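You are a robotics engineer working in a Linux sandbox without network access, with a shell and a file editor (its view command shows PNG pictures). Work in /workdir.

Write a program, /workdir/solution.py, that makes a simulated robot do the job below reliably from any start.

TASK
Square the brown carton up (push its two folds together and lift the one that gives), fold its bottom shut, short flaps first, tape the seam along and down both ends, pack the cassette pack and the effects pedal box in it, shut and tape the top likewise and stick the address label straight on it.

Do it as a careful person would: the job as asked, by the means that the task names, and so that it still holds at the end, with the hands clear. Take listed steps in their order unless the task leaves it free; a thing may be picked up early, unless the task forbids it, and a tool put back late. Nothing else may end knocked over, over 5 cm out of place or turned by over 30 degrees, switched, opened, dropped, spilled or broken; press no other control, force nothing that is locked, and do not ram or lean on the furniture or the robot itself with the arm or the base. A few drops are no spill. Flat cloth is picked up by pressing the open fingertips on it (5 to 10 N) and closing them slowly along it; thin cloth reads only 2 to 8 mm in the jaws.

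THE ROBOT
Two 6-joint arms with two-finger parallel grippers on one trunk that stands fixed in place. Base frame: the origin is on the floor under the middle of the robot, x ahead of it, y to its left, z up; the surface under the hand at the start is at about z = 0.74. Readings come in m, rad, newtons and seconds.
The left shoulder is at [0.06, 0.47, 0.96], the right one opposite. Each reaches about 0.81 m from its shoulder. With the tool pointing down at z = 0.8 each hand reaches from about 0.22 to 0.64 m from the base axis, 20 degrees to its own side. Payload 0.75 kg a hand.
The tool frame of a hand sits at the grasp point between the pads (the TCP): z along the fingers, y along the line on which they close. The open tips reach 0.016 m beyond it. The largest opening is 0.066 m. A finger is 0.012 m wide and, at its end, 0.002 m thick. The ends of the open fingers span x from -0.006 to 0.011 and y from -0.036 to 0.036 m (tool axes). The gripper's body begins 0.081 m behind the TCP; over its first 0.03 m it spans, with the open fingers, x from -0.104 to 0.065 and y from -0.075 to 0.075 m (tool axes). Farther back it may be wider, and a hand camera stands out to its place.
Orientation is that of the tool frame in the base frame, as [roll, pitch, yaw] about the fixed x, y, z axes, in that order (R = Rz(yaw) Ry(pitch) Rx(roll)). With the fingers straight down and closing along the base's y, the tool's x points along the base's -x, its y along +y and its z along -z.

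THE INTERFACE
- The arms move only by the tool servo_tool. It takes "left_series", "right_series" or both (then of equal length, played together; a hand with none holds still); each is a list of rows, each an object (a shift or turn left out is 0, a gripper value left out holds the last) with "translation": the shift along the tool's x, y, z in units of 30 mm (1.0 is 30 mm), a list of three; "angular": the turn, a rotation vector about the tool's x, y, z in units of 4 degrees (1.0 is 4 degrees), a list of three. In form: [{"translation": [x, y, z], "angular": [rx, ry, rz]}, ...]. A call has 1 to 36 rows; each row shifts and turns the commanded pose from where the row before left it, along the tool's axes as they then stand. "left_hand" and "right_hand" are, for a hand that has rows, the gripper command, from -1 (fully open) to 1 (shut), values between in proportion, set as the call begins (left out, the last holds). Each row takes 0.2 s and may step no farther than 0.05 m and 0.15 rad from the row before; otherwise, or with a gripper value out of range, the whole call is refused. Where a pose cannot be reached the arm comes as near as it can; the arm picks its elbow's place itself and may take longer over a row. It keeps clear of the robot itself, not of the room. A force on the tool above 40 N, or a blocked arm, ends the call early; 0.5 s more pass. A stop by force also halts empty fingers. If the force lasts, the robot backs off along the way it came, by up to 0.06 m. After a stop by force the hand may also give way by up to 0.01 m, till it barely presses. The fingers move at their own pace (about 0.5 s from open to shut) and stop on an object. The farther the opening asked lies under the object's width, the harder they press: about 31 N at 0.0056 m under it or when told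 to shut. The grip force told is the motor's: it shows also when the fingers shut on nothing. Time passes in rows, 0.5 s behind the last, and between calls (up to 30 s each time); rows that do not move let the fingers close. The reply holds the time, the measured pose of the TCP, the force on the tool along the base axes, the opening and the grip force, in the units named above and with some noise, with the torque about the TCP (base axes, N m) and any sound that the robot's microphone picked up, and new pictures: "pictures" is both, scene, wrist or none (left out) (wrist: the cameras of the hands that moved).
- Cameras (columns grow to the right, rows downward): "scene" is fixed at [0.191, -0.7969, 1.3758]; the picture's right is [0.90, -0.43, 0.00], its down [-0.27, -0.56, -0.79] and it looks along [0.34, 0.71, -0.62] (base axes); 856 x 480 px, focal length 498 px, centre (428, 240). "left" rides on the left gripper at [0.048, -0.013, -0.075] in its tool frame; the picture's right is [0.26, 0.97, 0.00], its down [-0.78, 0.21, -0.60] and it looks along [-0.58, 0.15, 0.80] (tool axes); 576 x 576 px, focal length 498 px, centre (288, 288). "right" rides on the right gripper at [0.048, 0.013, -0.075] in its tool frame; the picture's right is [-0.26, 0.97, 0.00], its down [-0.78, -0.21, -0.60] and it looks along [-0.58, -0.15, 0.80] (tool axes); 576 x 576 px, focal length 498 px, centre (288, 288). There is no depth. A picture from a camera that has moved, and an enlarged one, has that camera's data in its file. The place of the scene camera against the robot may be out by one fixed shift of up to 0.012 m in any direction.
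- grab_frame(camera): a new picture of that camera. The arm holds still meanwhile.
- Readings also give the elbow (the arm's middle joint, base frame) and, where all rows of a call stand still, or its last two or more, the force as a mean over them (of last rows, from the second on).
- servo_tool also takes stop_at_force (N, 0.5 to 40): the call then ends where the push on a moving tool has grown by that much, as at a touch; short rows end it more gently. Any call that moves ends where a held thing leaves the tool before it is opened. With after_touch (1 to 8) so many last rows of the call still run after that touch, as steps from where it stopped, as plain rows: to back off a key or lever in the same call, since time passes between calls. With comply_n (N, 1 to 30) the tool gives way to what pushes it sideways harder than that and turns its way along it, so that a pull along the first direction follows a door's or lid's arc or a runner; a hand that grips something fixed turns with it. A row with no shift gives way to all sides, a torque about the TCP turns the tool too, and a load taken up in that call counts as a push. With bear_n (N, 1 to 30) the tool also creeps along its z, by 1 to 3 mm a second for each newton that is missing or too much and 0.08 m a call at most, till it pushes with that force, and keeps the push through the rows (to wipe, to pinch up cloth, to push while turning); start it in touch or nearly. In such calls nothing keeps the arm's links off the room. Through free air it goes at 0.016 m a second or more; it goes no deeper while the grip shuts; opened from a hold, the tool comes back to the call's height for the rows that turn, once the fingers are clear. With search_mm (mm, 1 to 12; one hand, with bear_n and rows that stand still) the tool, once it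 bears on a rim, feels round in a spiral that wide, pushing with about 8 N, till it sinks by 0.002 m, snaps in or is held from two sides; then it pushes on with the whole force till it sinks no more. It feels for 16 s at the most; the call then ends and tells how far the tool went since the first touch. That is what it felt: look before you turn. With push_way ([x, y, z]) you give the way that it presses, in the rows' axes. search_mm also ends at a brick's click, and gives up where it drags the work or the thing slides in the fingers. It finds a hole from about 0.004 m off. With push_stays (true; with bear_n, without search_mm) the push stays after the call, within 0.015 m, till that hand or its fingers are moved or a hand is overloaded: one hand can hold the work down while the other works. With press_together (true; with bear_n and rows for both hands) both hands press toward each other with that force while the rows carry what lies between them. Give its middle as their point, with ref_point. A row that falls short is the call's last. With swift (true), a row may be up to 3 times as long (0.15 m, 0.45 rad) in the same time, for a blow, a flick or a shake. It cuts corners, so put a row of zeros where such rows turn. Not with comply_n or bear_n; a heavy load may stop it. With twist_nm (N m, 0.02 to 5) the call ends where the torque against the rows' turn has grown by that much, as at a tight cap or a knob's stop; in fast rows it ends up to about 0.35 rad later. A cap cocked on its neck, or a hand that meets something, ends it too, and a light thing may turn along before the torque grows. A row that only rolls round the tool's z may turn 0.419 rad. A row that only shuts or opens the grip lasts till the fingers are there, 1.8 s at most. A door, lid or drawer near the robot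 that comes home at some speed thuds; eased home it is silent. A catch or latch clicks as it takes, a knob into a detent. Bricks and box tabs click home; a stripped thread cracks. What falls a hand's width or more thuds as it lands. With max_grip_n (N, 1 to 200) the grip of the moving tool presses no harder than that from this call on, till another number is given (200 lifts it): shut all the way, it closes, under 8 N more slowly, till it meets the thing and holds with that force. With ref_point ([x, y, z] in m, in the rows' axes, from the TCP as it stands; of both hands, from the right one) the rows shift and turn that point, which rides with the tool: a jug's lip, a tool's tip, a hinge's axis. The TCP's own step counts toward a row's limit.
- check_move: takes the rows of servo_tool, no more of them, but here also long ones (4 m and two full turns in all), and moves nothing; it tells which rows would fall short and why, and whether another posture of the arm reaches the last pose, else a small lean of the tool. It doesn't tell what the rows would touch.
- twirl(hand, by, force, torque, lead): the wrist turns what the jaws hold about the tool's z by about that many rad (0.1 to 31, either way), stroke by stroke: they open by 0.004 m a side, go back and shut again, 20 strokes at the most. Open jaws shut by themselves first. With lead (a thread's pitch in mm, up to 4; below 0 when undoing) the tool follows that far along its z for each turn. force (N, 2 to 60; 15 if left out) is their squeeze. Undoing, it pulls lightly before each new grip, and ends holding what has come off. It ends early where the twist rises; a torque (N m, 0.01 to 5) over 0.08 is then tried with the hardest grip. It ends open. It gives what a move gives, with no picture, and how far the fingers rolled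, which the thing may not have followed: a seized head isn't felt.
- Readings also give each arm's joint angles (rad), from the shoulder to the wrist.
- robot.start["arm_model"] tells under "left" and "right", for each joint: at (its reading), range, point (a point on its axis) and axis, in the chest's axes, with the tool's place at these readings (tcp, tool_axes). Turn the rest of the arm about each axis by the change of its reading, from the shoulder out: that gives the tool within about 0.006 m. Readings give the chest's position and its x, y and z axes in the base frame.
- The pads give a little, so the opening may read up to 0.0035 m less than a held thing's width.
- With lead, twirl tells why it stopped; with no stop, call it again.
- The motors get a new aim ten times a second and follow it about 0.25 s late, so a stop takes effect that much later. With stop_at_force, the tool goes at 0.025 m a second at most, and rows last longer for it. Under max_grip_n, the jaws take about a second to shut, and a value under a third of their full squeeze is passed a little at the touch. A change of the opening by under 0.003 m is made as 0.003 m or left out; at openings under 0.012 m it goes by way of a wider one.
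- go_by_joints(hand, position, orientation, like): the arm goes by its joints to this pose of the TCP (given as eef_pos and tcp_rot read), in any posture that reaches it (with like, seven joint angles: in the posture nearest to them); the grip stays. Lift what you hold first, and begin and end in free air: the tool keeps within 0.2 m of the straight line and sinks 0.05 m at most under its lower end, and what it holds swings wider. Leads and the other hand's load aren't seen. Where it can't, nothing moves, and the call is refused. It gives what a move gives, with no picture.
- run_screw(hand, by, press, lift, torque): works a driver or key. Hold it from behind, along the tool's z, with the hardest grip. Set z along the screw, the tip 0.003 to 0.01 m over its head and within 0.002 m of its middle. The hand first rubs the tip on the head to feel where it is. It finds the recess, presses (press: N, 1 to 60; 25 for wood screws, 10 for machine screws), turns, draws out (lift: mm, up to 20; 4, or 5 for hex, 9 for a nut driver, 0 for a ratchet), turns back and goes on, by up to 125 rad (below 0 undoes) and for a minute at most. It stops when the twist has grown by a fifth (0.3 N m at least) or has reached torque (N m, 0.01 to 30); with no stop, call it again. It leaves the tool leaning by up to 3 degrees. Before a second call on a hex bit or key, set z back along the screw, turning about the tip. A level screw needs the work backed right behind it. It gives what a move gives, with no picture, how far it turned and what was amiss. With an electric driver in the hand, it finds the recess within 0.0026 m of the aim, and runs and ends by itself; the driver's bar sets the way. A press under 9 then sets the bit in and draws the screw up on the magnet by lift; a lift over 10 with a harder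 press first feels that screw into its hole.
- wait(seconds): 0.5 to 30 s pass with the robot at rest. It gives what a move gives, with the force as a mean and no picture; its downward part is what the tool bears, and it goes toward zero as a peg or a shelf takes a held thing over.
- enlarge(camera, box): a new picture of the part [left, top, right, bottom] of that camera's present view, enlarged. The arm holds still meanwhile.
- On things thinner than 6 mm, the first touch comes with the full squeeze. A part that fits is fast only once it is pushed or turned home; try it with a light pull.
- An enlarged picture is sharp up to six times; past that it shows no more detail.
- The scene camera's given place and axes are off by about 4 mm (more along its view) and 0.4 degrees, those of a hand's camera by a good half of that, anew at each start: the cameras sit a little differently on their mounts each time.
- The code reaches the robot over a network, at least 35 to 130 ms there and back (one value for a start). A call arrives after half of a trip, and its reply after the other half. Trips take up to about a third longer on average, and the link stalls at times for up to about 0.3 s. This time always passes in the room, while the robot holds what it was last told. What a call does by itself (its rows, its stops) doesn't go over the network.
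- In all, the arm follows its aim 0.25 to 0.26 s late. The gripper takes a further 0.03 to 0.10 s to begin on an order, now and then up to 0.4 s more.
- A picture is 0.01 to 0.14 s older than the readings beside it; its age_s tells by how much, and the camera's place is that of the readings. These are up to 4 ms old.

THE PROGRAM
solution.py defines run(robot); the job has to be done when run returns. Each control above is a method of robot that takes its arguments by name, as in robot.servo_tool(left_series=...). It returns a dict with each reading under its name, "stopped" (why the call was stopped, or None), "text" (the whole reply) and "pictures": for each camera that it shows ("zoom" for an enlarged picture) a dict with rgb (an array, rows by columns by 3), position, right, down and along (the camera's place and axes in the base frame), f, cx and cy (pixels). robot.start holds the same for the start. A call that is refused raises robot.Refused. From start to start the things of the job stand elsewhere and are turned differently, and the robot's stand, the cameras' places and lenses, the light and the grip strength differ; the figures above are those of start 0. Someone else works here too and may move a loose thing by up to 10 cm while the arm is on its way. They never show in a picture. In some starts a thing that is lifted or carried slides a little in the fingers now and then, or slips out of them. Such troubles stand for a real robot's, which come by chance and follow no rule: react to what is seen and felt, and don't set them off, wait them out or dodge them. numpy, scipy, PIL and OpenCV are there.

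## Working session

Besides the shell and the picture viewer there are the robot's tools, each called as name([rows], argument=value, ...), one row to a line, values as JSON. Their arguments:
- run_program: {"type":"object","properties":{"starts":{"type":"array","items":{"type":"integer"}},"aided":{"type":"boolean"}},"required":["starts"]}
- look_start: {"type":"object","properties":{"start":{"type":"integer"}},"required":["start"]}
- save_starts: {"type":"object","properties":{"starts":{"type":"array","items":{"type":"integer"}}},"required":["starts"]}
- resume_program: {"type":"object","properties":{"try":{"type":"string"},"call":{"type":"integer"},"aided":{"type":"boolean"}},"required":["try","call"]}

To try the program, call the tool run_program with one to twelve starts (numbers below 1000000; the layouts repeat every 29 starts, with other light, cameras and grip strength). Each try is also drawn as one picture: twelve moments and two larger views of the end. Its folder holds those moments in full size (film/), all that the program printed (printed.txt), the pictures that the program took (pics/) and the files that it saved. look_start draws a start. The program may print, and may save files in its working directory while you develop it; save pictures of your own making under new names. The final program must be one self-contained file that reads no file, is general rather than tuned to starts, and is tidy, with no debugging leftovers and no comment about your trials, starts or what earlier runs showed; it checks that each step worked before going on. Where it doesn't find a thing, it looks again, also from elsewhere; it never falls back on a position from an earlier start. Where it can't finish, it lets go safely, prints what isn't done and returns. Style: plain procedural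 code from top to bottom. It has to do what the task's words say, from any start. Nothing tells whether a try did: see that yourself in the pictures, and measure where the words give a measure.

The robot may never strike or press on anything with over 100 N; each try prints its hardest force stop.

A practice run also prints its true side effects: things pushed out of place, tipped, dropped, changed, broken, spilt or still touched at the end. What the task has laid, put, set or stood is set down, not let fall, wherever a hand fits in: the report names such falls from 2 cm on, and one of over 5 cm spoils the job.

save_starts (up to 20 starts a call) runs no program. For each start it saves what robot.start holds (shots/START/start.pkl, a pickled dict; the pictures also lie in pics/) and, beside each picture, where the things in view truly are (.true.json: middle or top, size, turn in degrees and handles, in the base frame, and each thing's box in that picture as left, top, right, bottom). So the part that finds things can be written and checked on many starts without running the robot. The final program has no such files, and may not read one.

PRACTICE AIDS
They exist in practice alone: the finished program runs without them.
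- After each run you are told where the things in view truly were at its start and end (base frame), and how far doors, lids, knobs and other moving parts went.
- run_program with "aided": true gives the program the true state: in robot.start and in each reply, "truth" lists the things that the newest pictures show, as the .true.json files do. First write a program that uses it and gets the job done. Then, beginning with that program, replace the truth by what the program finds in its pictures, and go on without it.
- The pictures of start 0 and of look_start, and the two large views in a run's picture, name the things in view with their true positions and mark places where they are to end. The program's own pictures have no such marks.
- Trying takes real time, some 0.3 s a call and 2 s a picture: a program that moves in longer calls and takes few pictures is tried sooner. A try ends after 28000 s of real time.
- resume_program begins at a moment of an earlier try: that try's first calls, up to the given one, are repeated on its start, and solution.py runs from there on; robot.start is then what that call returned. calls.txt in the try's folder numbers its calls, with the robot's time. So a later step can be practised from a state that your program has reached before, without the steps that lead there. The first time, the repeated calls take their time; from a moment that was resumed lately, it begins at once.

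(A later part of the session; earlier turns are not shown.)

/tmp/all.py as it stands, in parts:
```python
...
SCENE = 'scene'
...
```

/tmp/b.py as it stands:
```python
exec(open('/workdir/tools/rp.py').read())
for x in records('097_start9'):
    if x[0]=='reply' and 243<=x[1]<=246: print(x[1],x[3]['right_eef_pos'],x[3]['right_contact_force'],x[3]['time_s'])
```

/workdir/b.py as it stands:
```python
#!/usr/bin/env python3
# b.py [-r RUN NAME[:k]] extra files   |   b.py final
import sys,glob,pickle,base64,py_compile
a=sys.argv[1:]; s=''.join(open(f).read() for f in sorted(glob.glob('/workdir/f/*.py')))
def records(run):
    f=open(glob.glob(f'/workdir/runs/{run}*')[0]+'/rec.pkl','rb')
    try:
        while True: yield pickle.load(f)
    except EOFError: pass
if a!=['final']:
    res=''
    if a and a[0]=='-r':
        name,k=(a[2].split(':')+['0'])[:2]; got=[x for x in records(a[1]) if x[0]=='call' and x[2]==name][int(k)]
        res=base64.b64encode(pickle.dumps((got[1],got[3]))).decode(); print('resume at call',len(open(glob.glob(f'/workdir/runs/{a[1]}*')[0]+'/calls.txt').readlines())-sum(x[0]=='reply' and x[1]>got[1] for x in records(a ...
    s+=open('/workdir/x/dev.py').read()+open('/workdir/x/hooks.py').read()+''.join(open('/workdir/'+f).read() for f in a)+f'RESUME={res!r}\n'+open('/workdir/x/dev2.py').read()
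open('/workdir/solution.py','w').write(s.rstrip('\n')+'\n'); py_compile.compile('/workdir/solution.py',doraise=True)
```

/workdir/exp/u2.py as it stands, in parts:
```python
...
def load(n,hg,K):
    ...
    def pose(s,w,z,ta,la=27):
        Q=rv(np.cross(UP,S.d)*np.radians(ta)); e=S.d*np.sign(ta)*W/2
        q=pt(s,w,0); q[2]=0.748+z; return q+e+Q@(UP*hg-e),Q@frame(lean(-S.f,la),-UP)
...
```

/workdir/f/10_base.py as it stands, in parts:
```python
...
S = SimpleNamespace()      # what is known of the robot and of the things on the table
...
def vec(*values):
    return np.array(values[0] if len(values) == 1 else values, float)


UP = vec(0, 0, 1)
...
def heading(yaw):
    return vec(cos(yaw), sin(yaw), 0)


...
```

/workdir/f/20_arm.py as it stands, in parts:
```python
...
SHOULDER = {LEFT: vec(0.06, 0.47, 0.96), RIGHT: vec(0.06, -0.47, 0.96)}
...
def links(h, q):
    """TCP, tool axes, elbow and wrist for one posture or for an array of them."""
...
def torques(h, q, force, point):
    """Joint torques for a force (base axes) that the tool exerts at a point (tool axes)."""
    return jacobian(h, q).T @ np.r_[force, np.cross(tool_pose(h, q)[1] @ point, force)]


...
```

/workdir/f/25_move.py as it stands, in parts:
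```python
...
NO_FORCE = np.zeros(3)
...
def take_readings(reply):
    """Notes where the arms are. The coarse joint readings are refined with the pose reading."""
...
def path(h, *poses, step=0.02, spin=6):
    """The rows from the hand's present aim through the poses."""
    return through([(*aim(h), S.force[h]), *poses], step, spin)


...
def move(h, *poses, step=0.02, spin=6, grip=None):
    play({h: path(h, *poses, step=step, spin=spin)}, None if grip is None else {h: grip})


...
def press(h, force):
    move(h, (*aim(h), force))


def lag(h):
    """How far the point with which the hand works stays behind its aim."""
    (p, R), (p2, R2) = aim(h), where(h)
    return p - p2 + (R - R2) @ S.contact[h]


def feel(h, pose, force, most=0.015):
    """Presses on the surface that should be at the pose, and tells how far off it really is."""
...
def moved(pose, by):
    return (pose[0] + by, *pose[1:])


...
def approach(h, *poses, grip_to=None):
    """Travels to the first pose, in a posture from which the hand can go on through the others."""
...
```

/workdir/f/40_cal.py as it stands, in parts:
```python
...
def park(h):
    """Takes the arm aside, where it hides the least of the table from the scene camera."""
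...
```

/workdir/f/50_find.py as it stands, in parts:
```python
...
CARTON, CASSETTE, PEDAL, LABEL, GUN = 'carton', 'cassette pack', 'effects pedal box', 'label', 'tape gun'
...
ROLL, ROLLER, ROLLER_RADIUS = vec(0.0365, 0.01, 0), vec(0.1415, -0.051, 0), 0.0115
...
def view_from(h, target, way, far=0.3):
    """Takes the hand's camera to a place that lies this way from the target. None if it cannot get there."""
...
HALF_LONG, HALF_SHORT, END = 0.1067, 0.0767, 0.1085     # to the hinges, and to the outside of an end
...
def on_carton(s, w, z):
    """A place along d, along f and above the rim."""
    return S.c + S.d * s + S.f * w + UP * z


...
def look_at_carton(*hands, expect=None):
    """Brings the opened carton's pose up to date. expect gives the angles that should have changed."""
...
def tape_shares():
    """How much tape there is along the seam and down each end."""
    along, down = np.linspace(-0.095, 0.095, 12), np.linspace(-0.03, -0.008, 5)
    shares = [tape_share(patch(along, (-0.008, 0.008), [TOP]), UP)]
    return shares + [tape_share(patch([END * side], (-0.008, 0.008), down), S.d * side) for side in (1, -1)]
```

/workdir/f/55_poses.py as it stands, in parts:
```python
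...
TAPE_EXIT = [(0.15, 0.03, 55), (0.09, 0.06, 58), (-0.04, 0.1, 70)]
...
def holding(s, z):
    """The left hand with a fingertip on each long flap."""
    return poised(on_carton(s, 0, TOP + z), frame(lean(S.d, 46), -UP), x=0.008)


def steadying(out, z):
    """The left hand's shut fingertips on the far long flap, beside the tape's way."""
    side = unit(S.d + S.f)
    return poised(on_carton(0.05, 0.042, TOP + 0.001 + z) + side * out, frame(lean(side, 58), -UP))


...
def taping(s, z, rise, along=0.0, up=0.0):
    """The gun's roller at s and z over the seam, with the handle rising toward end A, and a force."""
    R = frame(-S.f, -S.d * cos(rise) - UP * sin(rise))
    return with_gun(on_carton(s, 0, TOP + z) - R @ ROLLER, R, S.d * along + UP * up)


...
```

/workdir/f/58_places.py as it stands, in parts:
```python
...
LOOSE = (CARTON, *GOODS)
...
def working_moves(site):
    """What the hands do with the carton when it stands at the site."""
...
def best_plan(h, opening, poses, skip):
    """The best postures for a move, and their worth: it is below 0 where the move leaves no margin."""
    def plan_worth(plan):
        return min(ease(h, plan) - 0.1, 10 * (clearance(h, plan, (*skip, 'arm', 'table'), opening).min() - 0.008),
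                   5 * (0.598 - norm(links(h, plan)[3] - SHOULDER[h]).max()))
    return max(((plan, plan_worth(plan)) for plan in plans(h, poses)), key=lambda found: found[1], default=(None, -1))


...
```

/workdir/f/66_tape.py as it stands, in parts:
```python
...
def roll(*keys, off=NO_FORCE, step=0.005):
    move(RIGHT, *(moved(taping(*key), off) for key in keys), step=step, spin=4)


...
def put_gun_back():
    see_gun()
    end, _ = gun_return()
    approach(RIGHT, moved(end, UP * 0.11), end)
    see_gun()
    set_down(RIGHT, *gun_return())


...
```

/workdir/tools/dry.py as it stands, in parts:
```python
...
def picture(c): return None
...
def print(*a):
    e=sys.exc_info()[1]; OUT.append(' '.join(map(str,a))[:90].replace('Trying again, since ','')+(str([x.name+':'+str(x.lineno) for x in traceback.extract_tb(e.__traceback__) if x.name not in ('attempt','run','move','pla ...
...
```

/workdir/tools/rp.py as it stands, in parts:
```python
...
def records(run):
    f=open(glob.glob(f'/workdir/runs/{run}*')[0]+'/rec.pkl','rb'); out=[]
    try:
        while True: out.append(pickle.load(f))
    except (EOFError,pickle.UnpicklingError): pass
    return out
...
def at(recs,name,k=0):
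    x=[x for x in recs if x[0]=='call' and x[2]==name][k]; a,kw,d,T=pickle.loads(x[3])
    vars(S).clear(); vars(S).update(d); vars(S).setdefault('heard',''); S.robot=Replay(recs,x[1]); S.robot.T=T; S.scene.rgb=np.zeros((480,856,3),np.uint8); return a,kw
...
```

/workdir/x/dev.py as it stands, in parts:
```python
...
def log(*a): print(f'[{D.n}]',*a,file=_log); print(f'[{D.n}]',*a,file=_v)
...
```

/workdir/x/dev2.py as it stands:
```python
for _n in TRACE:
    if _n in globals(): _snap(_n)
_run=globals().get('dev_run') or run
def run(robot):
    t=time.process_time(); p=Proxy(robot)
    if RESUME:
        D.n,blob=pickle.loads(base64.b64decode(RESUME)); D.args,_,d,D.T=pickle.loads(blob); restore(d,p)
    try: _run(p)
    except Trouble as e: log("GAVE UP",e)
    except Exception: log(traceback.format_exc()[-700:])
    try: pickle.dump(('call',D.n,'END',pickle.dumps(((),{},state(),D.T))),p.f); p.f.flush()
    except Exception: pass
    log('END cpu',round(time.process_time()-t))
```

```bash
cd /workdir; sed -n 1,87p f/58_places.py; sed -n 60,110p f/20_arm.py; grep -n "def gun_grip" -A32 f/55_poses.py | head -50
cat > /tmp/a.py <<'E'
exec(open('/workdir/tools/rp.py').read())
def tau(h,q,load):
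    elbow, wrist = links(h, q)[2:]
    outward = heading(np.degrees(q[0]))
    upper, fore = (elbow - SHOULDER[h]) @ outward, (wrist - elbow) @ outward
    own = torques(h, q, UP * 7.85, vec(-0.008, 0, -0.11)) - vec(0, 10.8 * upper + 3.4 * fore, 3.4 * fore, 0, 0, 0)
    return -(own+torques(h, q, UP * load[0], load[1]))[1]
for run in sorted(glob.glob('/workdir/runs/1[12]*'))[-22:]:
    run=os.path.basename(run); r=records(run); calls=[x for x in r if x[0]=='call' and x[2] in('run_tape','put_gun_back','let_go')]
    for k,c in enumerate([c for c in calls if c[2]=='run_tape']):
        at(r,'run_tape',k); end=min([x[1] for x in calls if x[1]>c[1]]+[9999]); out=[]
        for x in r:
            if x[0]=='reply' and c[1]<x[1]<=end and 'left_width' in x[3]: take_readings(x[3]); out.append((round(tau(RIGHT,S.q[RIGHT],S.load[RIGHT]),2),S.q[RIGHT][1:3].round(2).tolist(),x[1]))
        print(run,S.rim,S.pose[CARTON][:3],np.degrees(np.arctan2(S.gun[1][2,0],abs(S.gun[1][0,0]))).round(),(S.contact[RIGHT]*1000).round(),max(out))
E
python3 /tmp/a.py
```

```text
# ---------------------------------------------------------------- choosing places
# A move is (hand, opening, poses).

LOOSE = (CARTON, *GOODS)


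def drooping_gun():
    """How the gun sits in the hand when its heavy head has sunk between the fingers."""
    (p, R), (p2, R2) = gun_grip(np.zeros(3)), axes_of(np.zeros(3), GUN_HEIGHT)
    R = turn(R[:, 1], 15) @ R
    return R.T @ (p2 - p), R.T @ R2


def squaring_moves(pose):
    return [(LEFT, 0, [pinning(pose, -0.016, 0.035), pinning(pose, -0.016, 0), pinning(pose, 0.01, 0.003)]),
            (RIGHT, WIDE, [moved(lifting(pose, 0, 0.17), UP * 0.05), lifting(pose, 0, 0.17), *lifting_arc(pose, 0, 145)]),
            (RIGHT, WIDE, raising(vec(*pose[:3], 90), S.site))]


def working_moves(site):
    """What the hands do with the carton when it stands at the site."""
    moves = [(h, WIDE * (h == LEFT), flip_poses(h, flip_keys(site, site))) for h in HANDS]
    for rim in (BOTTOM_UP, UPRIGHT):
        S.c, S.d, S.f = at_height(site, rim), heading(site[2]), heading(site[2] - 90)
        moves += [(LEFT, 0.04, [pinching(flap, -0.05, 0.075, 0), *swinging(flap, 0, SWING)]) for flap in FLAP_SIDE]
        moves += [(RIGHT, 0.033, [astride(wall, z) for z in (0.11, 0.05, -0.007)]) for wall in (NEAR, END_B)]
        moves += [(LEFT, WIDE, [creasing(*key) for key in CREASE]),
                  (RIGHT, 0, [poking(*key) for key in POKE]), (LEFT, WIDE, [holding(0.1, 0.09), holding(0.06, 0)]),
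                  (LEFT, 0, [steadying(0.05, 0.04), steadying(0, 0)]), (RIGHT, 0.03, tape_way())]
    moves += [(RIGHT, WIDE, loading_way(name)) for name in GOODS]
    return moves + [(LEFT, 0.01, [laying(*key, 0) for key in LAY]), (RIGHT, 0.04, [dabbing(-0.05, 0.04), dabbing(0.05, 0)])]


def best_plan(h, opening, poses, skip):
    """The best postures for a move, and their worth: it is below 0 where the move leaves no margin."""
    def plan_worth(plan):
        return min(ease(h, plan) - 0.1, 10 * (clearance(h, plan, (*skip, 'arm', 'table'), opening).min() - 0.008),
                   5 * (0.598 - norm(links(h, plan)[3] - SHOULDER[h]).max()))
    return max(((plan, plan_worth(plan)) for plan in plans(h, poses)), key=lambda found: found[1], default=(None, -1))


def worth(moves, skip=LOOSE):
    return min(best_plan(*move_, skip)[1] for move_ in moves)


def swept(moves):
    """The balls near the table that the arms fill in these moves."""
    balls = []
    for h, opening, poses in moves:
        plan = best_plan(h, opening, poses, LOOSE)[0]
        if plan is not None:
            centres, radii = arm_balls(h, plan, opening)
            balls += list(np.column_stack([centres.reshape(-1, 3), np.tile(radii, len(plan))]))
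    return vec([ball for ball in balls if ball[2] - ball[3] < TABLE + 0.1]).reshape(-1, 4)


def lying_balls(pose, angles):
    """Points all over the lying carton, as it is opened to these angles."""
    faces = np.vstack([lying(vec(*pose[:3], angle))[0] for angle in angles])
    shares = grid(*[np.linspace(0, 1, 6)] * 2)
    points = faces[:, :1] + shares @ (faces[:, [1, 3]] - faces[:, :1])
    return np.pad(points.reshape(-1, 3), ((0, 0), (0, 1)))


def sliding_balls(start, end):
    """Points all over the flat carton, as it is slid from one pose to another."""
    sheet = grid(np.linspace(-LONG / 2, LONG / 2 + SHORT, 13), np.linspace(-0.126, 0.126, 9), [TABLE + 0.008])
    return np.pad(placed(sheet, sliding(start, end)[2:]).reshape(-1, 3), ((0, 0), (0, 1)))


def gap_to(balls, boxes):
    return min((box_distance(balls[:, :3], box) - balls[:, 3]).min() for box in boxes)


def fixed_boxes():
    return [box for name, boxes in S.things.items() if name not in LOOSE for box in boxes]


def edge_gap(points):
    """How far the points stay within the table's edges."""
    return min(points[:, 0].min() - S.near_edge, S.left_edge - points[:, 1].max())


def site_balls(site):
    return balls_in(block(*axes_of(site), (-END, -0.1, 0), (END, 0.1, 0.1)), 0.02)



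def follow(h, q, poses):
    """The postures that lead on from q through the poses, or None if the arm cannot follow."""
    out = []
    for pose in poses:
        options = postures(h, *pose[:2])
        if not options:
            return None
        step = min((wrap(option - q, 2 * np.pi) for option in options), key=lambda d: np.abs(d).sum())
        q = q + step
        if slack(h, q) < 0.02:
            return None
        out.append(q)
    return vec(out)


def jacobian(h, q):
    p, R, elbow, wrist = links(h, q)
    base = about_axis(2, q[0])
    fore = base @ about_axis(1, q[1] + q[2])
    axes = vec(UP, base[:, 1], base[:, 1], fore[:, 2], (fore @ about_axis(2, q[3]))[:, 1], R[:, 2])
    through = vec(SHOULDER[h], SHOULDER[h], elbow, wrist, wrist, wrist)
    return np.hstack([np.cross(axes, p - through), axes]).T


def torques(h, q, force, point):
    """Joint torques for a force (base axes) that the tool exerts at a point (tool axes)."""
    return jacobian(h, q).T @ np.r_[force, np.cross(tool_pose(h, q)[1] @ point, force)]


# ---------------------------------------------------------------- keeping clear

def arm_balls(h, q, width, carried=True):
    """Centres and radii of balls that fill the arm and what it holds, for an array of postures."""
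    finger = vec([0.002, 0.002, 0.011, 0.005], [0.006, 0.003, -0.003, 0.006], [-0.003, 0.003, -0.003, 0.006],
                 [0.009, 0.006, -0.02, 0.008], [-0.008, 0.006, -0.02, 0.008], [0.013, 0.009, -0.04, 0.011],
                 [-0.013, 0.009, -0.04, 0.011], [0.015, 0.012, -0.062, 0.014], [-0.015, 0.012, -0.062, 0.014])
    finger = finger + vec(0, width / 2, 0, 0)
    body = [[x, y, -0.095, 0.02] for x in (-0.009, 0.009) for y in (-0.06, -0.03, 0, 0.03, 0.06)]
    body += [[0.052, 0.013 * SIDE[h], -0.083, 0.02], [-0.08, 0, -0.112, 0.032], [-0.045, 0, -0.13, 0.018],
             [0, 0, -0.135, 0.038], [0, 0, -0.17, 0.038], [0, 0, -0.2, 0.038]]
    local = np.vstack([finger, finger * vec(1, -1, 1, 1), body, S.carried[h] if carried else np.zeros((0, 4))])
    p, R, elbow, wrist = links(h, q)
    t = np.linspace(0.15, 1, 7)[:, None]
    centres = np.concatenate([p[:, None] + local[:, :3] @ np.swapaxes(R, 1, 2),
                              wrist[:, None] + t * (elbow - wrist)[:, None],
                              elbow[:, None] + t[:4] * (SHOULDER[h] - elbow)[:, None]], 1)
    return centres, np.r_[local[:, 3], [0.038] * 7, [0.045] * 4]


def clearance(h, q, skip=(), width=None, carried=True):
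112:def gun_grip(pose, z=0.0, back=0.0, cant=0.0):
113-    """The right hand on the gun's handle. Higher up, it may be drawn back by a share of the height."""
114-    p, R = axes_of(pose, GUN_HEIGHT + z)
115-    return (p + R @ vec(-0.043 - back * max(z - 0.03, 0), -0.017, -0.004),
116-            turn(R[:, 0], cant) @ frame(lean(-R[:, 0], 40), R[:, 0]))
117-
118-
119-def with_gun(p, R, force=NO_FORCE):
120-    """The hand's pose that puts the gun at this place."""
121-    hand = R @ S.gun[1].T
122-    return p - hand @ S.gun[0], hand, force
123-
124-
125-def taping(s, z, rise, along=0.0, up=0.0):
126-    """The gun's roller at s and z over the seam, with the handle rising toward end A, and a force."""
127-    R = frame(-S.f, -S.d * cos(rise) - UP * sin(rise))
128-    return with_gun(on_carton(s, 0, TOP + z) - R @ ROLLER, R, S.d * along + UP * up)
129-
130-
131-def tape_way():
132-    at, r = END + ROLLER_RADIUS, ROLLER_RADIUS
133-    return [taping(*key) for key in ((-0.17, 0.05, 80), (-0.15, -0.02, 110), (-at, -0.055, 125), (-at, -0.01, 125),
134-                                     (-0.098, 0.02, 80), (0.01, r, 70), (0.098, r, 45), (at + 0.012, 0.012, 38),
135-                                     (at, -0.055, 25), (at, -0.055, 55), (0.148, -0.065, 55), *TAPE_EXIT)]
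136-
137-
138-def clamping(h, middle, yaw, roll, gap=0.0, force=0.0):
139-    """The hands on the two ends: the right one is the pivot, and the left one rolls the carton."""
140-    d = heading(yaw)
141-    if h == LEFT:
142-        across = turn(d, roll - 25) @ UP
143-        R = frame(-d * cos(6 * across[2]) - across * sin(6 * across[2]), across)
144-    else:
111_start74 0.913 [  0.433  -0.165 128.161] 51.0 [127.  36. 147.] (np.float64(9.36), [0.81, 0.75], 427)
111_start78 0.913 [  0.445  -0.158 129.771] 51.0 [122.  34. 138.] (np.float64(9.24), [0.75, 0.88], 368)
111_start78 0.8395 [  0.447  -0.158 126.409] 51.0 [121.  35. 136.] (np.float64(9.65), [0.9, 0.85], 656)
113_start29 0.913 [  0.451  -0.149 127.205] 46.0 [135.  34. 127.] (np.float64(9.52), [0.81, 0.78], 389)
113_start29 0.8395 [  0.451  -0.142 126.759] 43.0 [139.  34. 121.] (np.float64(9.6), [0.86, 0.96], 675)
113_start34 0.913 [  0.456  -0.147 131.855] 54.0 [110.  37. 146.] (np.float64(9.54), [0.77, 0.81], 351)
113_start34 0.8395 [  0.454  -0.147 127.169] 54.0 [112.  36. 149.] (np.float64(9.92), [1.0, 0.64], 663)
119_start31 0.913 [  0.433  -0.147 130.589] 40.0 [143.  34. 118.] (np.float64(8.83), [0.7, 1.27], 459)
119_start31 0.8395 [  0.445  -0.153 127.373] 40.0 [144.  35. 118.] (np.float64(9.27), [0.87, 1.2], 785)
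119_start32 0.913 [  0.441  -0.15  129.74 ] 44.0 [138.  36. 127.] (np.float64(9.16), [0.77, 1.11], 374)
119_start32 0.8395 [  0.448  -0.156 126.274] 40.0 [143.  34. 116.] (np.float64(9.32), [0.88, 1.18], 728)
119_start36 0.913 [  0.444  -0.156 129.941] 46.0 [134.  33. 127.] (np.float64(9.07), [0.76, 1.15], 367)
119_start36 0.8395 [  0.448  -0.148 128.093] 42.0 [138.  37. 117.] (np.float64(9.3), [0.87, 1.19], 676)
120_start33 0.913 [  0.446  -0.156 129.222] 43.0 [138.  33. 122.] (np.float64(9.02), [0.73, 1.18], 362)
120_start33 0.8395 [  0.447  -0.148 128.405] 43.0 [139.  33. 121.] (np.float64(9.36), [0.89, 1.15], 713)
120_start35 0.913 [  0.445  -0.156 130.682] 40.0 [142.  35. 108.] (np.float64(8.74), [0.67, 1.32], 375)
120_start35 0.8395 [  0.447  -0.15  126.243] 39.0 [144.  36. 108.] (np.float64(9.4), [0.89, 1.15], 691)
120_start37 0.913 [  0.445  -0.145 128.502] 51.0 [121.  35. 141.] (np.float64(9.65), [0.88, 0.63], 363)
120_start37 0.8395 [  0.45   -0.154 126.203] 52.0 [119.  35. 143.] (np.float64(9.8), [0.95, 0.74], 669)
120_start39 0.913 [  0.449  -0.146 129.865] 40.0 [144.  32. 117.] (np.float64(9.03), [0.73, 1.21], 404)
120_start39 0.8395 [  0.452  -0.152 126.893] 42.0 [139.  31. 121.] (np.float64(9.38), [0.89, 1.15], 714)
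120_start40 0.913 [  0.441  -0.148 127.125] 52.0 [121.  34. 143.] (np.float64(9.84), [0.97, 0.48], 407)
120_start41 0.913 [  0.441  -0.149 131.007] 42.0 [135.  35. 123.] (np.float64(8.82), [0.7, 1.28], 389)
120_start41 0.8395 [  0.45   -0.143 128.294] 42.0 [135.  36. 123.] (np.float64(9.38), [0.91, 1.15], 699)
```

```bash
cd /workdir; cat > /tmp/a.py <<'E'
exec(open('/workdir/tools/rp.py').read())
def tau(h,q,load):
    elbow, wrist = links(h, q)[2:]
    outward = heading(np.degrees(q[0]))
    upper, fore = (elbow - SHOULDER[h]) @ outward, (wrist - elbow) @ outward
    own = torques(h, q, UP * 7.85, vec(-0.008, 0, -0.11)) - vec(0, 10.8 * upper + 3.4 * fore, 3.4 * fore, 0, 0, 0)
    return -(own+torques(h, q, UP * load[0], load[1]))[1]
r=records('120_start40'); at(r,'run_tape'); gun=S.gun; load=S.load[RIGHT]; print(load)
at(r,'choose_site'); S.gun=gun
names='flipL flipR'.split()+[n+e for e in 'BU' for n in 'far near astN astB crease poke hold steady tape'.split()]+'loadP loadC lay dab'.split()
for site in [(0.45,-0.15,127),(0.45,-0.15,130),(0.45,-0.15,133),(0.45,-0.15,136),(0.45,-0.165,130),(0.45,-0.165,133),(0.44,-0.165,130),(0.44,-0.165,133),(0.43,-0.165,130),(0.43,-0.165,133),(0.43,-0.18,130),(0.43,-0.15,133)]:
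    mv=working_moves(vec(site)); res=[best_plan(*m,LOOSE) for m in mv]
    T=[max(tau(m[0],q,load if 'tape' in n else (2.5,NO_FORCE) if 'load' in n else (0,NO_FORCE)) for q in p) if p is not None else 0 for n,m,(p,w) in zip(names,mv,res)]
    print(site,' '.join(f'{n}:{w:.2f}' for n,(p,w) in zip(names,res) if w<0.1),'|',' '.join(f'{n}:{t:.2f}' for n,t in zip(names,T) if t>8.9))
mv=working_moves(vec(0.45,-0.15,128))
for i in (10,19):
    p=best_plan(*mv[i],LOOSE)[0]; print(np.round([tau(RIGHT,q,load) for q in p][-26:],1))
E
python3 /tmp/a.py
```

```text
(2.5, array([ 0.058, -0.007,  0.063]))
(0.45, -0.15, 127) creaseB:0.06 tapeB:0.01 tapeU:0.02 | tapeB:9.89 tapeU:9.96
(0.45, -0.15, 130) flipL:0.09 creaseB:0.04 tapeB:0.10 tapeU:0.05 | tapeB:9.56 tapeU:9.66
(0.45, -0.15, 133) flipL:-0.05 flipR:0.07 creaseB:0.02 tapeB:0.10 creaseU:0.09 tapeU:0.05 | tapeB:9.31 tapeU:9.39
(0.45, -0.15, 136) flipL:-0.17 flipR:0.01 astBB:0.08 creaseB:0.00 pokeB:0.09 tapeB:0.02 creaseU:0.06 tapeU:0.05 | creaseB:8.92 tapeB:9.65 creaseU:8.97 tapeU:9.68
(0.45, -0.165, 130) flipL:0.09 creaseB:-0.02 creaseU:0.04 tapeU:0.05 | creaseB:9.01 tapeB:9.28 creaseU:9.04 tapeU:9.40
(0.45, -0.165, 133) flipL:-0.05 flipR:0.07 creaseB:-1.00 tapeB:0.10 creaseU:0.01 tapeU:0.05 | tapeB:9.29 creaseU:9.11 tapeU:9.37
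(0.44, -0.165, 130) flipL:-0.01 creaseB:-0.00 creaseU:0.06 tapeU:0.05 | creaseB:8.93 tapeB:9.25 creaseU:8.98 tapeU:9.37
(0.44, -0.165, 133) flipL:-0.15 creaseB:-0.02 creaseU:0.04 tapeU:0.05 | creaseB:9.01 tapeB:9.09 creaseU:9.05 tapeU:9.18
(0.43, -0.165, 130) flipL:-0.11 creaseB:0.02 creaseU:0.08 tapeU:0.05 | tapeB:9.22 creaseU:8.91 tapeU:9.34
(0.43, -0.165, 133) flipL:-0.25 creaseB:-0.00 creaseU:0.06 tapeU:0.05 | creaseB:8.94 creaseU:8.98 tapeU:9.04
(0.43, -0.18, 130) flipL:-0.11 flipR:0.09 creaseB:-1.00 creaseU:-0.00 tapeU:0.05 | tapeB:8.94 creaseU:9.13 tapeU:9.08
(0.43, -0.15, 133) flipL:-0.25 creaseB:0.06 tapeU:0.05 | tapeB:9.18 tapeU:9.30
[8.2 8.6 9.  9.4 9.5 9.6 9.7 9.8 9.4 9.1 8.7 8.4 8.7 8.7 8.7 8.7 8.8 8.5 8.2 8.  7.7 7.4 7.2 7.1 7.  6.9]
[8.3 8.6 9.  9.4 9.5 9.6 9.7 9.9 9.5 9.2 8.8 8.5 8.8 8.8 8.7 8.7 8.7 8.4 8.1 7.9 7.6 7.3 7.1 7.  6.8 6.8]
```

```bash
cd /workdir; for r in runs/120_start3[3579] runs/120_start41 runs/119_start3[126]; do echo "== $r"; awk '/> (turn_over|pack |fold_end_a|fold_end_b|fold_near|hold_shut|label_carton|stand_up)/{tag=$3} /carton \[/ && !/see/{ if(tag!=last){printf "%s ", tag; last=tag}; s=$0; sub(/.*carton \[ */,"",s); gsub(/[\[\]]/,"",s); split(s,a," "); printf "(%s %s %s) ", a[1],a[2],a[3]} END{print ""}' $r/log.txt | sed 's/0\.//g; s/\.)/)/g'; done; grep -n "def flip_keys" -A22 f/55_poses.py; grep -n "S.site" f/*.py | cut -c1-150
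```

```text
== runs/120_start33
(469 -144 -117) stand_up (466 -143 -117) (449 -152 13) fold_end_a (455 -149 13) (451 -15 131) fold_end_b (449 -152 13) (446 -156 129) fold_near_flap (446 -156 129) (447 -156 129) hold_shut (446 -156 129) (446 -156 129) (446 -157 129) turn_over (445 -157 129) (446 -156 129) (446 -15 129) pack (447 -15 129) (446 -15 129) (446 -15 129) (446 -15 129) (441 -153 129) fold_end_a (442 -153 129) (45 -147 129) fold_end_b (448 -149 128) (449 -146 128) fold_near_flap (447 -149 128) (448 -149 128) hold_shut (448 -147 129) (447 -148 128) (447 -15 128) label_carton (447 -149 129) (449 -146 13) 
== runs/120_start35
(459 -15 -116) stand_up (461 -148 -117) (449 -152 13) fold_end_a (45 -155 131) (449 -156 132) fold_end_b (448 -158 132) (444 -158 131) fold_near_flap (444 -158 13) (446 -157 13) hold_shut (446 -157 131) (445 -156 131) (445 -157 13) turn_over (445 -156 13) (445 -156 131) (444 -153 128) pack (445 -155 128) (444 -153 128) (444 -153 128) (448 -153 127) fold_end_a (447 -151 127) (449 -149 126) fold_end_b (448 -151 126) (448 -151 126) fold_near_flap (448 -151 126) (448 -151 126) hold_shut (448 -151 126) (447 -15 126) (448 -151 126) label_carton (448 -151 126) (464 -137 126) 
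== runs/120_start37
(457 -14 -115) stand_up (459 -14 -116) (45 -147 129) fold_end_a (449 -146 13) (45 -146 131) fold_end_b (449 -147 13) (445 -148 129) fold_near_flap (445 -148 129) (445 -146 128) hold_shut (445 -145 128) (445 -145 129) (445 -145 129) turn_over (445 -145 128) (445 -145 128) (446 -155 128) pack (447 -155 128) (447 -155 128) (447 -155 128) (447 -155 128) fold_end_a (447 -154 128) (449 -153 126) fold_end_b (449 -153 126) (447 -153 126) fold_near_flap (446 -154 126) (449 -154 126) hold_shut (451 -154 126) (45 -154 126) (449 -155 126) label_carton (449 -154 126) (449 -153 127) 
== runs/120_start39
(484 -164 -121) stand_up (484 -163 -121) (452 -147 131) fold_end_a (452 -146 13) (449 -147 131) fold_end_b (449 -146 131) (449 -144 13) fold_near_flap (448 -146 129) (449 -147 13) hold_shut (449 -147 13) (449 -146 13) (449 -146 13) turn_over (448 -146 129) (449 -146 13) (45 -151 129) pack (45 -15 129) (45 -151 129) (45 -152 129) (452 -15 128) fold_end_a (451 -149 128) (453 -15 127) fold_end_b (449 -154 127) (452 -153 126) fold_near_flap (451 -153 126) (453 -154 127) hold_shut (453 -152 127) (452 -152 127) (453 -154 127) label_carton (453 -154 127) (452 -151 128) 
== runs/120_start41
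(469 -112 -113) stand_up (467 -117 -113) (448 -15 131) fold_end_a (448 -15 131) (448 -148 132) fold_end_b (445 -152 132) (444 -15 131) fold_near_flap (445 -149 131) (443 -151 131) hold_shut (438 -151 131) (441 -149 131) (442 -15 131) turn_over (442 -15 131) (442 -15 131) (448 -148 13) pack (448 -148 13) (449 -148 13) (448 -146 13) (449 -148 13) fold_end_a (448 -148 13) (453 -145 13) fold_end_b (45 -147 129) (451 -145 129) fold_near_flap (453 -144 128) (451 -145 129) hold_shut (448 -145 128) (45 -143 128) (452 -145 129) label_carton (452 -145 128) (452 -144 128) 
== runs/119_start31
(494 -123 -115) stand_up (497 -118 -115) (46 -161 13) fold_end_a (46 -161 13) (447 -148 13) (446 -143 13) (433 -14 134) fold_end_b (442 -149 133) (441 -151 133) fold_near_flap (439 -152 132) (434 -148 13) hold_shut (435 -147 131) (433 -147 13) (434 -147 13) (433 -148 13) (433 -147 131) (433 -148 131) (433 -148 13) (433 -147 131) (433 -148 13) turn_over (433 -148 131) (434 -148 131) (447 -154 129) pack (446 -154 129) (446 -154 129) (446 -154 129) (446 -154 129) fold_end_a (446 -153 129) (449 -153 128) fold_end_b (449 -154 128) (446 -155 128) fold_near_flap (446 -155 128) (445 -154 127) hold_shut (444 -153 127) (445 -153 127) (445 -153 127) label_carton (444 -153 127) (449 -148 127) 
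== runs/119_start32
(489 -165 -122) stand_up (489 -165 -122) (45 -146 131) fold_end_a (45 -146 13) (449 -147 131) fold_end_b (449 -149 131) (443 -15 13) fold_near_flap (443 -151 129) (442 -15 13) hold_shut (443 -149 13) (441 -15 13) (442 -151 129) turn_over (442 -151 129) (442 -152 129) (446 -155 127) pack (446 -154 128) (445 -155 128) (446 -156 128) (446 -155 127) (445 -156 128) fold_end_a (444 -154 128) (447 -153 126) fold_end_b (446 -154 126) (446 -155 126) fold_near_flap (446 -156 126) (446 -157 127) hold_shut (449 -156 127) (448 -156 126) (448 -157 127) label_carton (448 -157 127) (447 -155 127) 
== runs/119_start36
(496 -16 -122) stand_up (494 -162 -122) (453 -155 13) fold_end_a (452 -155 13) (452 -155 13) fold_end_b (453 -155 131) (449 -155 129) fold_near_flap (449 -155 129) (445 -158 129) hold_shut (444 -156 13) (444 -156 13) (445 -157 13) turn_over (446 -157 129) (446 -157 13) (449 -151 129) pack (447 -15 13) (448 -15 13) (448 -149 129) (447 -15 13) fold_end_a (447 -15 13) (449 -149 128) fold_end_b (449 -15 128) (448 -148 128) fold_near_flap (449 -148 128) (448 -149 128) hold_shut (449 -148 128) (448 -148 128) (449 -15 128) label_carton (449 -15 128) (448 -149 128) 
150:def flip_keys(pose, site):
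151-    """The middle (x, y, z), yaw, roll, gap and force of the clamp that turns the carton over."""
152-    here, there, yaw = pose[:2], site[:2], pose[2] + wrap(site[2] - pose[2])
153-    return [*((*here, 0.848, pose[2], 0, gap, force) for gap, force in ((0.03, 0), (0.012, 0), (0, 0), (0, 10))),
154-            (*here, 0.88, pose[2], 0, 0, 10), *((*there, 0.91, yaw, roll, 0, 10) for roll in range(0, -181, -20)),
155-            *((*there, 0.8105, yaw, -180, gap, force) for gap, force in ((0, 10), (0, 0), (0.02, 0)))]
156-
157-
158-def flip_poses(h, keys):
159-    return [clamping(h, vec(key[:3]), *key[3:]) for key in keys]
160-
161-
162-LOAD_GRIP, LOAD_LIFT = {PEDAL: 0.047, CASSETTE: 0.066}, 0.225
163-LOAD_WAY = {PEDAL: [(-0.055, 0.19, 19, 15), (-0.062, 0.04, 19, 15), (-0.062, 0.012, 19, 27), (-0.062, 0.001, 19, 27)],
164-            CASSETTE: [(0.008, 0.19, 0, 15), (0.008, 0.03, 0, 15), (0.008, 0.006, 0, 27), (-0.003, 0.006, 0, 27),
165-                       (-0.003, -0.001, 0, 27)]}
166-
167-
168-def loading_grip(name, pose, z=0.0):
169-    """The right hand on one of the goods. It leans toward the robot, and more so high up."""
170-    u = heading(pose[2]) * np.sign(heading(pose[2]) @ S.f)
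171-    return at_height(pose, TABLE + LOAD_GRIP[name] + z) + u * 0.02, frame(lean(-u, 27 + 20 * (z > 0.1)), -UP)
172-
f/58_places.py:17:            (RIGHT, WIDE, raising(vec(*pose[:3], 90), S.site))]
f/58_places.py:96:    S.site = max(grid((0.43, 0.44, 0.45, 0.46), (-0.135, -0.15, -0.165), [130]), key=site_worth)
f/62_square.py:7:        make_room(np.vstack([swept(squaring_moves(place) + working_moves(S.site)), site_balls(S.site),
f/62_square.py:101:    poses = reach_for(RIGHT, CARTON, lambda pose: raising(pose, S.site), WIDE * 0.7)
f/62_square.py:111:    note_carton(vec(*S.site, shear, 0, 0, 0, 0))
f/64_fold.py:24:    by = vec(*(S.site - pose[:3])[:2], wrap(S.site[2] - pose[2]))
f/64_fold.py:28:    note_carton(vec(*S.site, *pose[3:]))
f/68_pack.py:5:    make_room(swept(working_moves(S.site)[:2]))
f/68_pack.py:7:    keys = flip_keys(pose, S.site)
f/68_pack.py:14:    keys = flip_keys(S.pose[CARTON], S.site)[1:]
f/68_pack.py:23:    note_carton(vec(*S.site, 0, 0, 0, 0, 0))
```

```bash
cd /workdir; cat > x/q2.py <<'E'
def dev_run(robot):
    at, r = END + ROLLER_RADIUS, ROLLER_RADIUS
    press(LEFT, -UP * 18)
    roll((-at - 0.008, -0.055, 125))
    wall = feel(RIGHT, taping(-at, -0.055, 125), S.d * 5.5)
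    roll((-at, -0.01, 125, 5.5, 1), (-at, -0.01, 125), (-at - 0.003, 0.01, 115), (-END - 0.005, 0.022, 95), (-0.098, 0.02, 80), off=wall)
    top = feel(RIGHT, moved(taping(-0.098, r, 80), wall), -UP * 7)
    roll((-0.05, r, 74, 1, -7), (0.01, r, 70, 1, -7), off=wall + top)
    del S.way_out[LEFT]
    move(LEFT, holding(0.06, 0), holding(0.06, 0.008), holding(0.075, 0.02), holding(0.12, 0.03), step=0.006)
    approach(LEFT, steadying(0.045, 0.035), steadying(0, 0.01), steadying(0, 0), grip_to=0)
    move(LEFT, steadying(0, 0.01), step=0.012)
    move(LEFT, steadying(0, 0), (*steadying(0, 0), -UP * 22), step=0.005)
    e=6
    roll((0.06, r, 56, 1, -9), (0.098, r, 45+e, 1, -9), (0.098, r, 45+e), (0.105, 0.024, 42+e), (END + 0.024, 0.02, 38+e),
         (at + 0.012, -0.012, 32+e), off=wall + top)
    log('q',S.q[RIGHT],lag(RIGHT))
    wall = top + feel(RIGHT, moved(taping(at, -0.012, 32+e), top), -S.d * 5.5)
    log('q',S.q[RIGHT],lag(RIGHT)); picture(SCENE)
    roll((at, -0.035, 28+e, -5.5, -1), (at, -0.055, 25+e, -5.5, -1), (at, -0.055, 28+e, -5), off=wall)
    log('q',S.q[RIGHT],lag(RIGHT))
    for a in range(37,59,3):
        roll((at, -0.055, a, -4), off=wall); log(a,S.reply.get('heard'),lag(RIGHT))
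    roll((at, -0.055, 55), (at + 0.015, -0.06, 55), (at + 0.028, -0.065, 55), off=wall)
    move(LEFT, steadying(0, 0), steadying(0.01, 0.025), steadying(0.08, 0.09), step=0.01)
    park(LEFT)
    roll(*TAPE_EXIT, step=0.02)
    put_gun_back()
    park(RIGHT)
    S.taped.add(S.rim)
    look_at_carton()
    tape_shares()
    v=view_from(LEFT,on_carton(END,0,-0.03),S.d+0.4*UP,0.22)
E
./b.py -r 120_start40 run_tape x/q2.py
```

```text
resume at call 388 (own count 389 )
```

resume_program(try="120_start40", call=388, aided=true)

```text
start 40: the program ran to its end; ended at 745 s after 19 calls; force stops 0; side effects: post carton front bottom is still touched; post gun is still touched; picture: runs/121_start40/film.png
truly, at the start (base frame, m): brown carton middle [0.488, -0.128, 0.742], turned -95.0 degrees; cassette pack middle [0.454, 0.301, 0.775], turned -125.0 degrees; brown carton inside top [0.443, -0.125, 0.818], turned -95.0 degrees; effects pedal box middle [0.369, 0.112, 0.764], turned -106.0 degrees; address label middle [0.62, 0.24, 0.815], turned -90.0 degrees; brown carton left bottom flap middle [0.405, -0.092, 0.748], turned to 0.0 degrees (shut 90.0, open 0.0); brown carton front bottom flap middle [0.399, -0.121, 0.742], turned to 0.0 degrees (shut 90.0, open 0.0); brown carton back bottom flap middle [0.387, -0.271, 0.751], turned to 0.0 degrees (shut 90.0, open 0.0); brown carton left wall middle [0.49, -0.098, 0.748], turned to 2.0 degrees (shut 90.0, open 0.0); brown carton back wall middle [0.476, -0.278, 0.751], turned to 178.0 degrees (shut 90.0, open 0.0); brown carton left top flap middle [0.575, -0.105, 0.748], turned to 0.0 degrees (shut 90.0, open 0.0); brown carton front top flap middle [0.576, -0.135, 0.742],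 turned to 0.0 degrees (shut 90.0, open 0.0); brown carton back top flap middle [0.564, -0.285, 0.751], turned to 0.0 degrees (shut 90.0, open 0.0); label feeder middle [0.646, 0.24, 0.777], turned -90.0 degrees
truly, at the end (base frame, m): brown carton middle [0.512, -0.108, 0.866], turned 129.0 degrees; cassette pack middle [0.454, 0.301, 0.775], turned -125.0 degrees; brown carton inside top [0.452, -0.156, 0.911], turned 129.0 degrees; effects pedal box middle [0.394, 0.147, 0.764], turned -177.0 degrees; address label middle [0.62, 0.24, 0.815], turned -90.0 degrees; brown carton right bottom flap middle [0.408, -0.101, 0.911], turned to 93.8 degrees (shut 90.0, open 0.0); brown carton front bottom flap middle [0.482, -0.132, 0.917], turned to 90.4 degrees (shut 90.0, open 0.0); red tape gun middle [0.33, 0.002, 1.032], turned -53.0 degrees; brown carton back bottom flap middle [0.42, -0.178, 0.917], turned to 90.3 degrees (shut 90.0, open 0.0); brown carton left bottom flap middle [0.495, -0.208, 0.913], turned to 90.0 degrees (shut 90.0, open 0.0); brown carton back wall middle [0.391, -0.202, 0.866], turned to 90.9 degrees (shut 90.0, open 0.0); brown carton left wall middle [0.518, -0.238, 0.866], turned to 89.1 degrees (shut 90.0, open 0.0); brown carton back top flap middle [0.391, -0.202, 0.778], turned to 0.9 degrees (shut 90.0, open 0.0); label feeder middle [0.646, 0.24, 0.777], turned -90.0 degrees
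truly, parts that move: brown carton left bottom flap turns from 90 (shut) to 0 (open) degrees: 0 at the start, 0 to 109.2 on the way, 90 at the end; brown carton front bottom flap turns from 90 (shut) to 0 (open) degrees: 0 at the start, -0.5 to 90.4 on the way, 90.4 at the end; brown carton back bottom flap turns from 90 (shut) to 0 (open) degrees: 0 at the start, -0.2 to 90.3 on the way, 90.3 at the end; brown carton left wall turns from 90 (shut) to 0 (open) degrees: 2 at the start, 2 to 135 on the way, 89.1 at the end; brown carton back wall turns from 90 (shut) to 0 (open) degrees: 178 at the start, 45 to 178 on the way, 90.9 at the end; brown carton left top flap turns from 90 (shut) to 0 (open) degrees: 0 at the start, 0 to 0 on the way, -0 at the end; brown carton front top flap turns from 90 (shut) to 0 (open) degrees: 0 at the start, -0.4 to 0.7 on the way, 0.6 at the end; brown carton back top flap turns from 90 (shut) to 0 (open) degrees: 0 at the start, 0 to 1.4 on the way, 0.9 at the end
```

```bash
cd /workdir; cut -c1-200 runs/121_start40/verbose.txt | tail -32; tail -3 runs/121_start40/log.txt
```

```text
[390]     dev_run 2678 l [ 0.402 -0.094  0.937] lag [ 0.3 -2.7 -1.8] F [  0.   0. -18.] [ 2. -5. 22.] w 50.0
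[391]     roll 2307 r [ 0.607 -0.359  0.992] lag [-2.5  5.9  5.9] F [0. 0. 0.] [12. -3. -4.] w 21.9
[391] > feel right
[392]     feel 439 r [ 0.601 -0.351  0.993] lag [0.5 1.  1.1] F [-3.  4.  0.] [14. -6. -3.] w 23.1
[393]     feel 446 r [ 0.6   -0.35   0.994] lag [ 1.3 -0.   0.2] F [-3.  4.  0.] [-1. -4. -8.] w 23.1
[393]       feel right [ 0.3 -0.4  0. ] lag [ 1.3 -0.   0.2]
[394]   !! servo_tool  heard: rip, rip
[395]     roll 2307 r [ 0.507 -0.223  1.125] lag [-0.1 -1.5  3.1] F [0. 0. 0.] [ 8.  3. -1.] w 21.9
[395] > feel right
[396]   !! servo_tool  heard: rip
[396]     feel 439 r [ 0.505 -0.223  1.125] lag [-0.9 -1.8 -5.4] F [ 0.  0. -7.] [5. 4. 8.] w 21.9
[397]     feel 446 r [ 0.502 -0.224  1.125] lag [4.4 1.6 0.1] F [ 0.  0. -7.] [-5. -4. -5.] w 21.9
[397]       feel right [0.  0.  5.4] lag [4.4 1.6 0.1]
[398]   !! servo_tool  heard: rip, rip, rip, rip
[398]     roll 2307 r [ 0.42  -0.112  1.122] lag [ 2.9 -0.9  0.4] F [-1.  1. -7.] [-2. -4.  2.] w 21.9
[399]     dev_run 2685 l [ 0.366 -0.049  0.964] lag [-0.6  1.7  1.3] F [0. 0. 0.] [ 4. -8. -0.] w 50.0
[400]     approach 539 l [ 0.365 -0.05   0.964] lag [0.5 1.9 1.3] F [0. 0. 0.] [ 3. -6. -2.] w 0.0
[403]     dev_run 2687 l [ 0.446 -0.069  0.94 ] lag [ 0.9 -1.1 -2.1] F [0. 0. 0.] [-6.  8.  0.] w 0.0
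[404]     dev_run 2688 l [ 0.445 -0.07   0.935] lag [ 1.   0.3 -7.9] F [  0.   0. -22.] [ 4. -2. 28.] w 0.0
[405]   !! servo_tool  heard: rip, rip, rip, rip
[406]     roll 2307 r [0.291 0.063 1.053] lag [ 0.  -1.3  0.5] F [0. 0. 0.] [ 0.  2. -1.] w 21.9
[406] q [ 1.468  0.819  0.659 -1.069  1.641  0.382] [ 0.    -0.001  0.001]
[406] > feel right
[407]     feel 439 r [0.303 0.049 1.051] lag [-6.7  9.6 -4.2] F [ 3. -4.  0.] [ 2. 16. -2.] w 21.9
[408]     feel 439 r [0.306 0.042 1.051] lag [-4.4  4.4 -3. ] F [ 3. -4.  0.] [-1. 17. -2.] w 22.3
[408]  TROUBLE the right hand did not meet what it felt for ['feel:445']
[408] GAVE UP the right hand did not meet what it felt for
[408] END cpu 1
[408]  TROUBLE the right hand did not meet what it felt for ['feel:445']
[408] GAVE UP the right hand did not meet what it felt for
[408] END cpu 1
```

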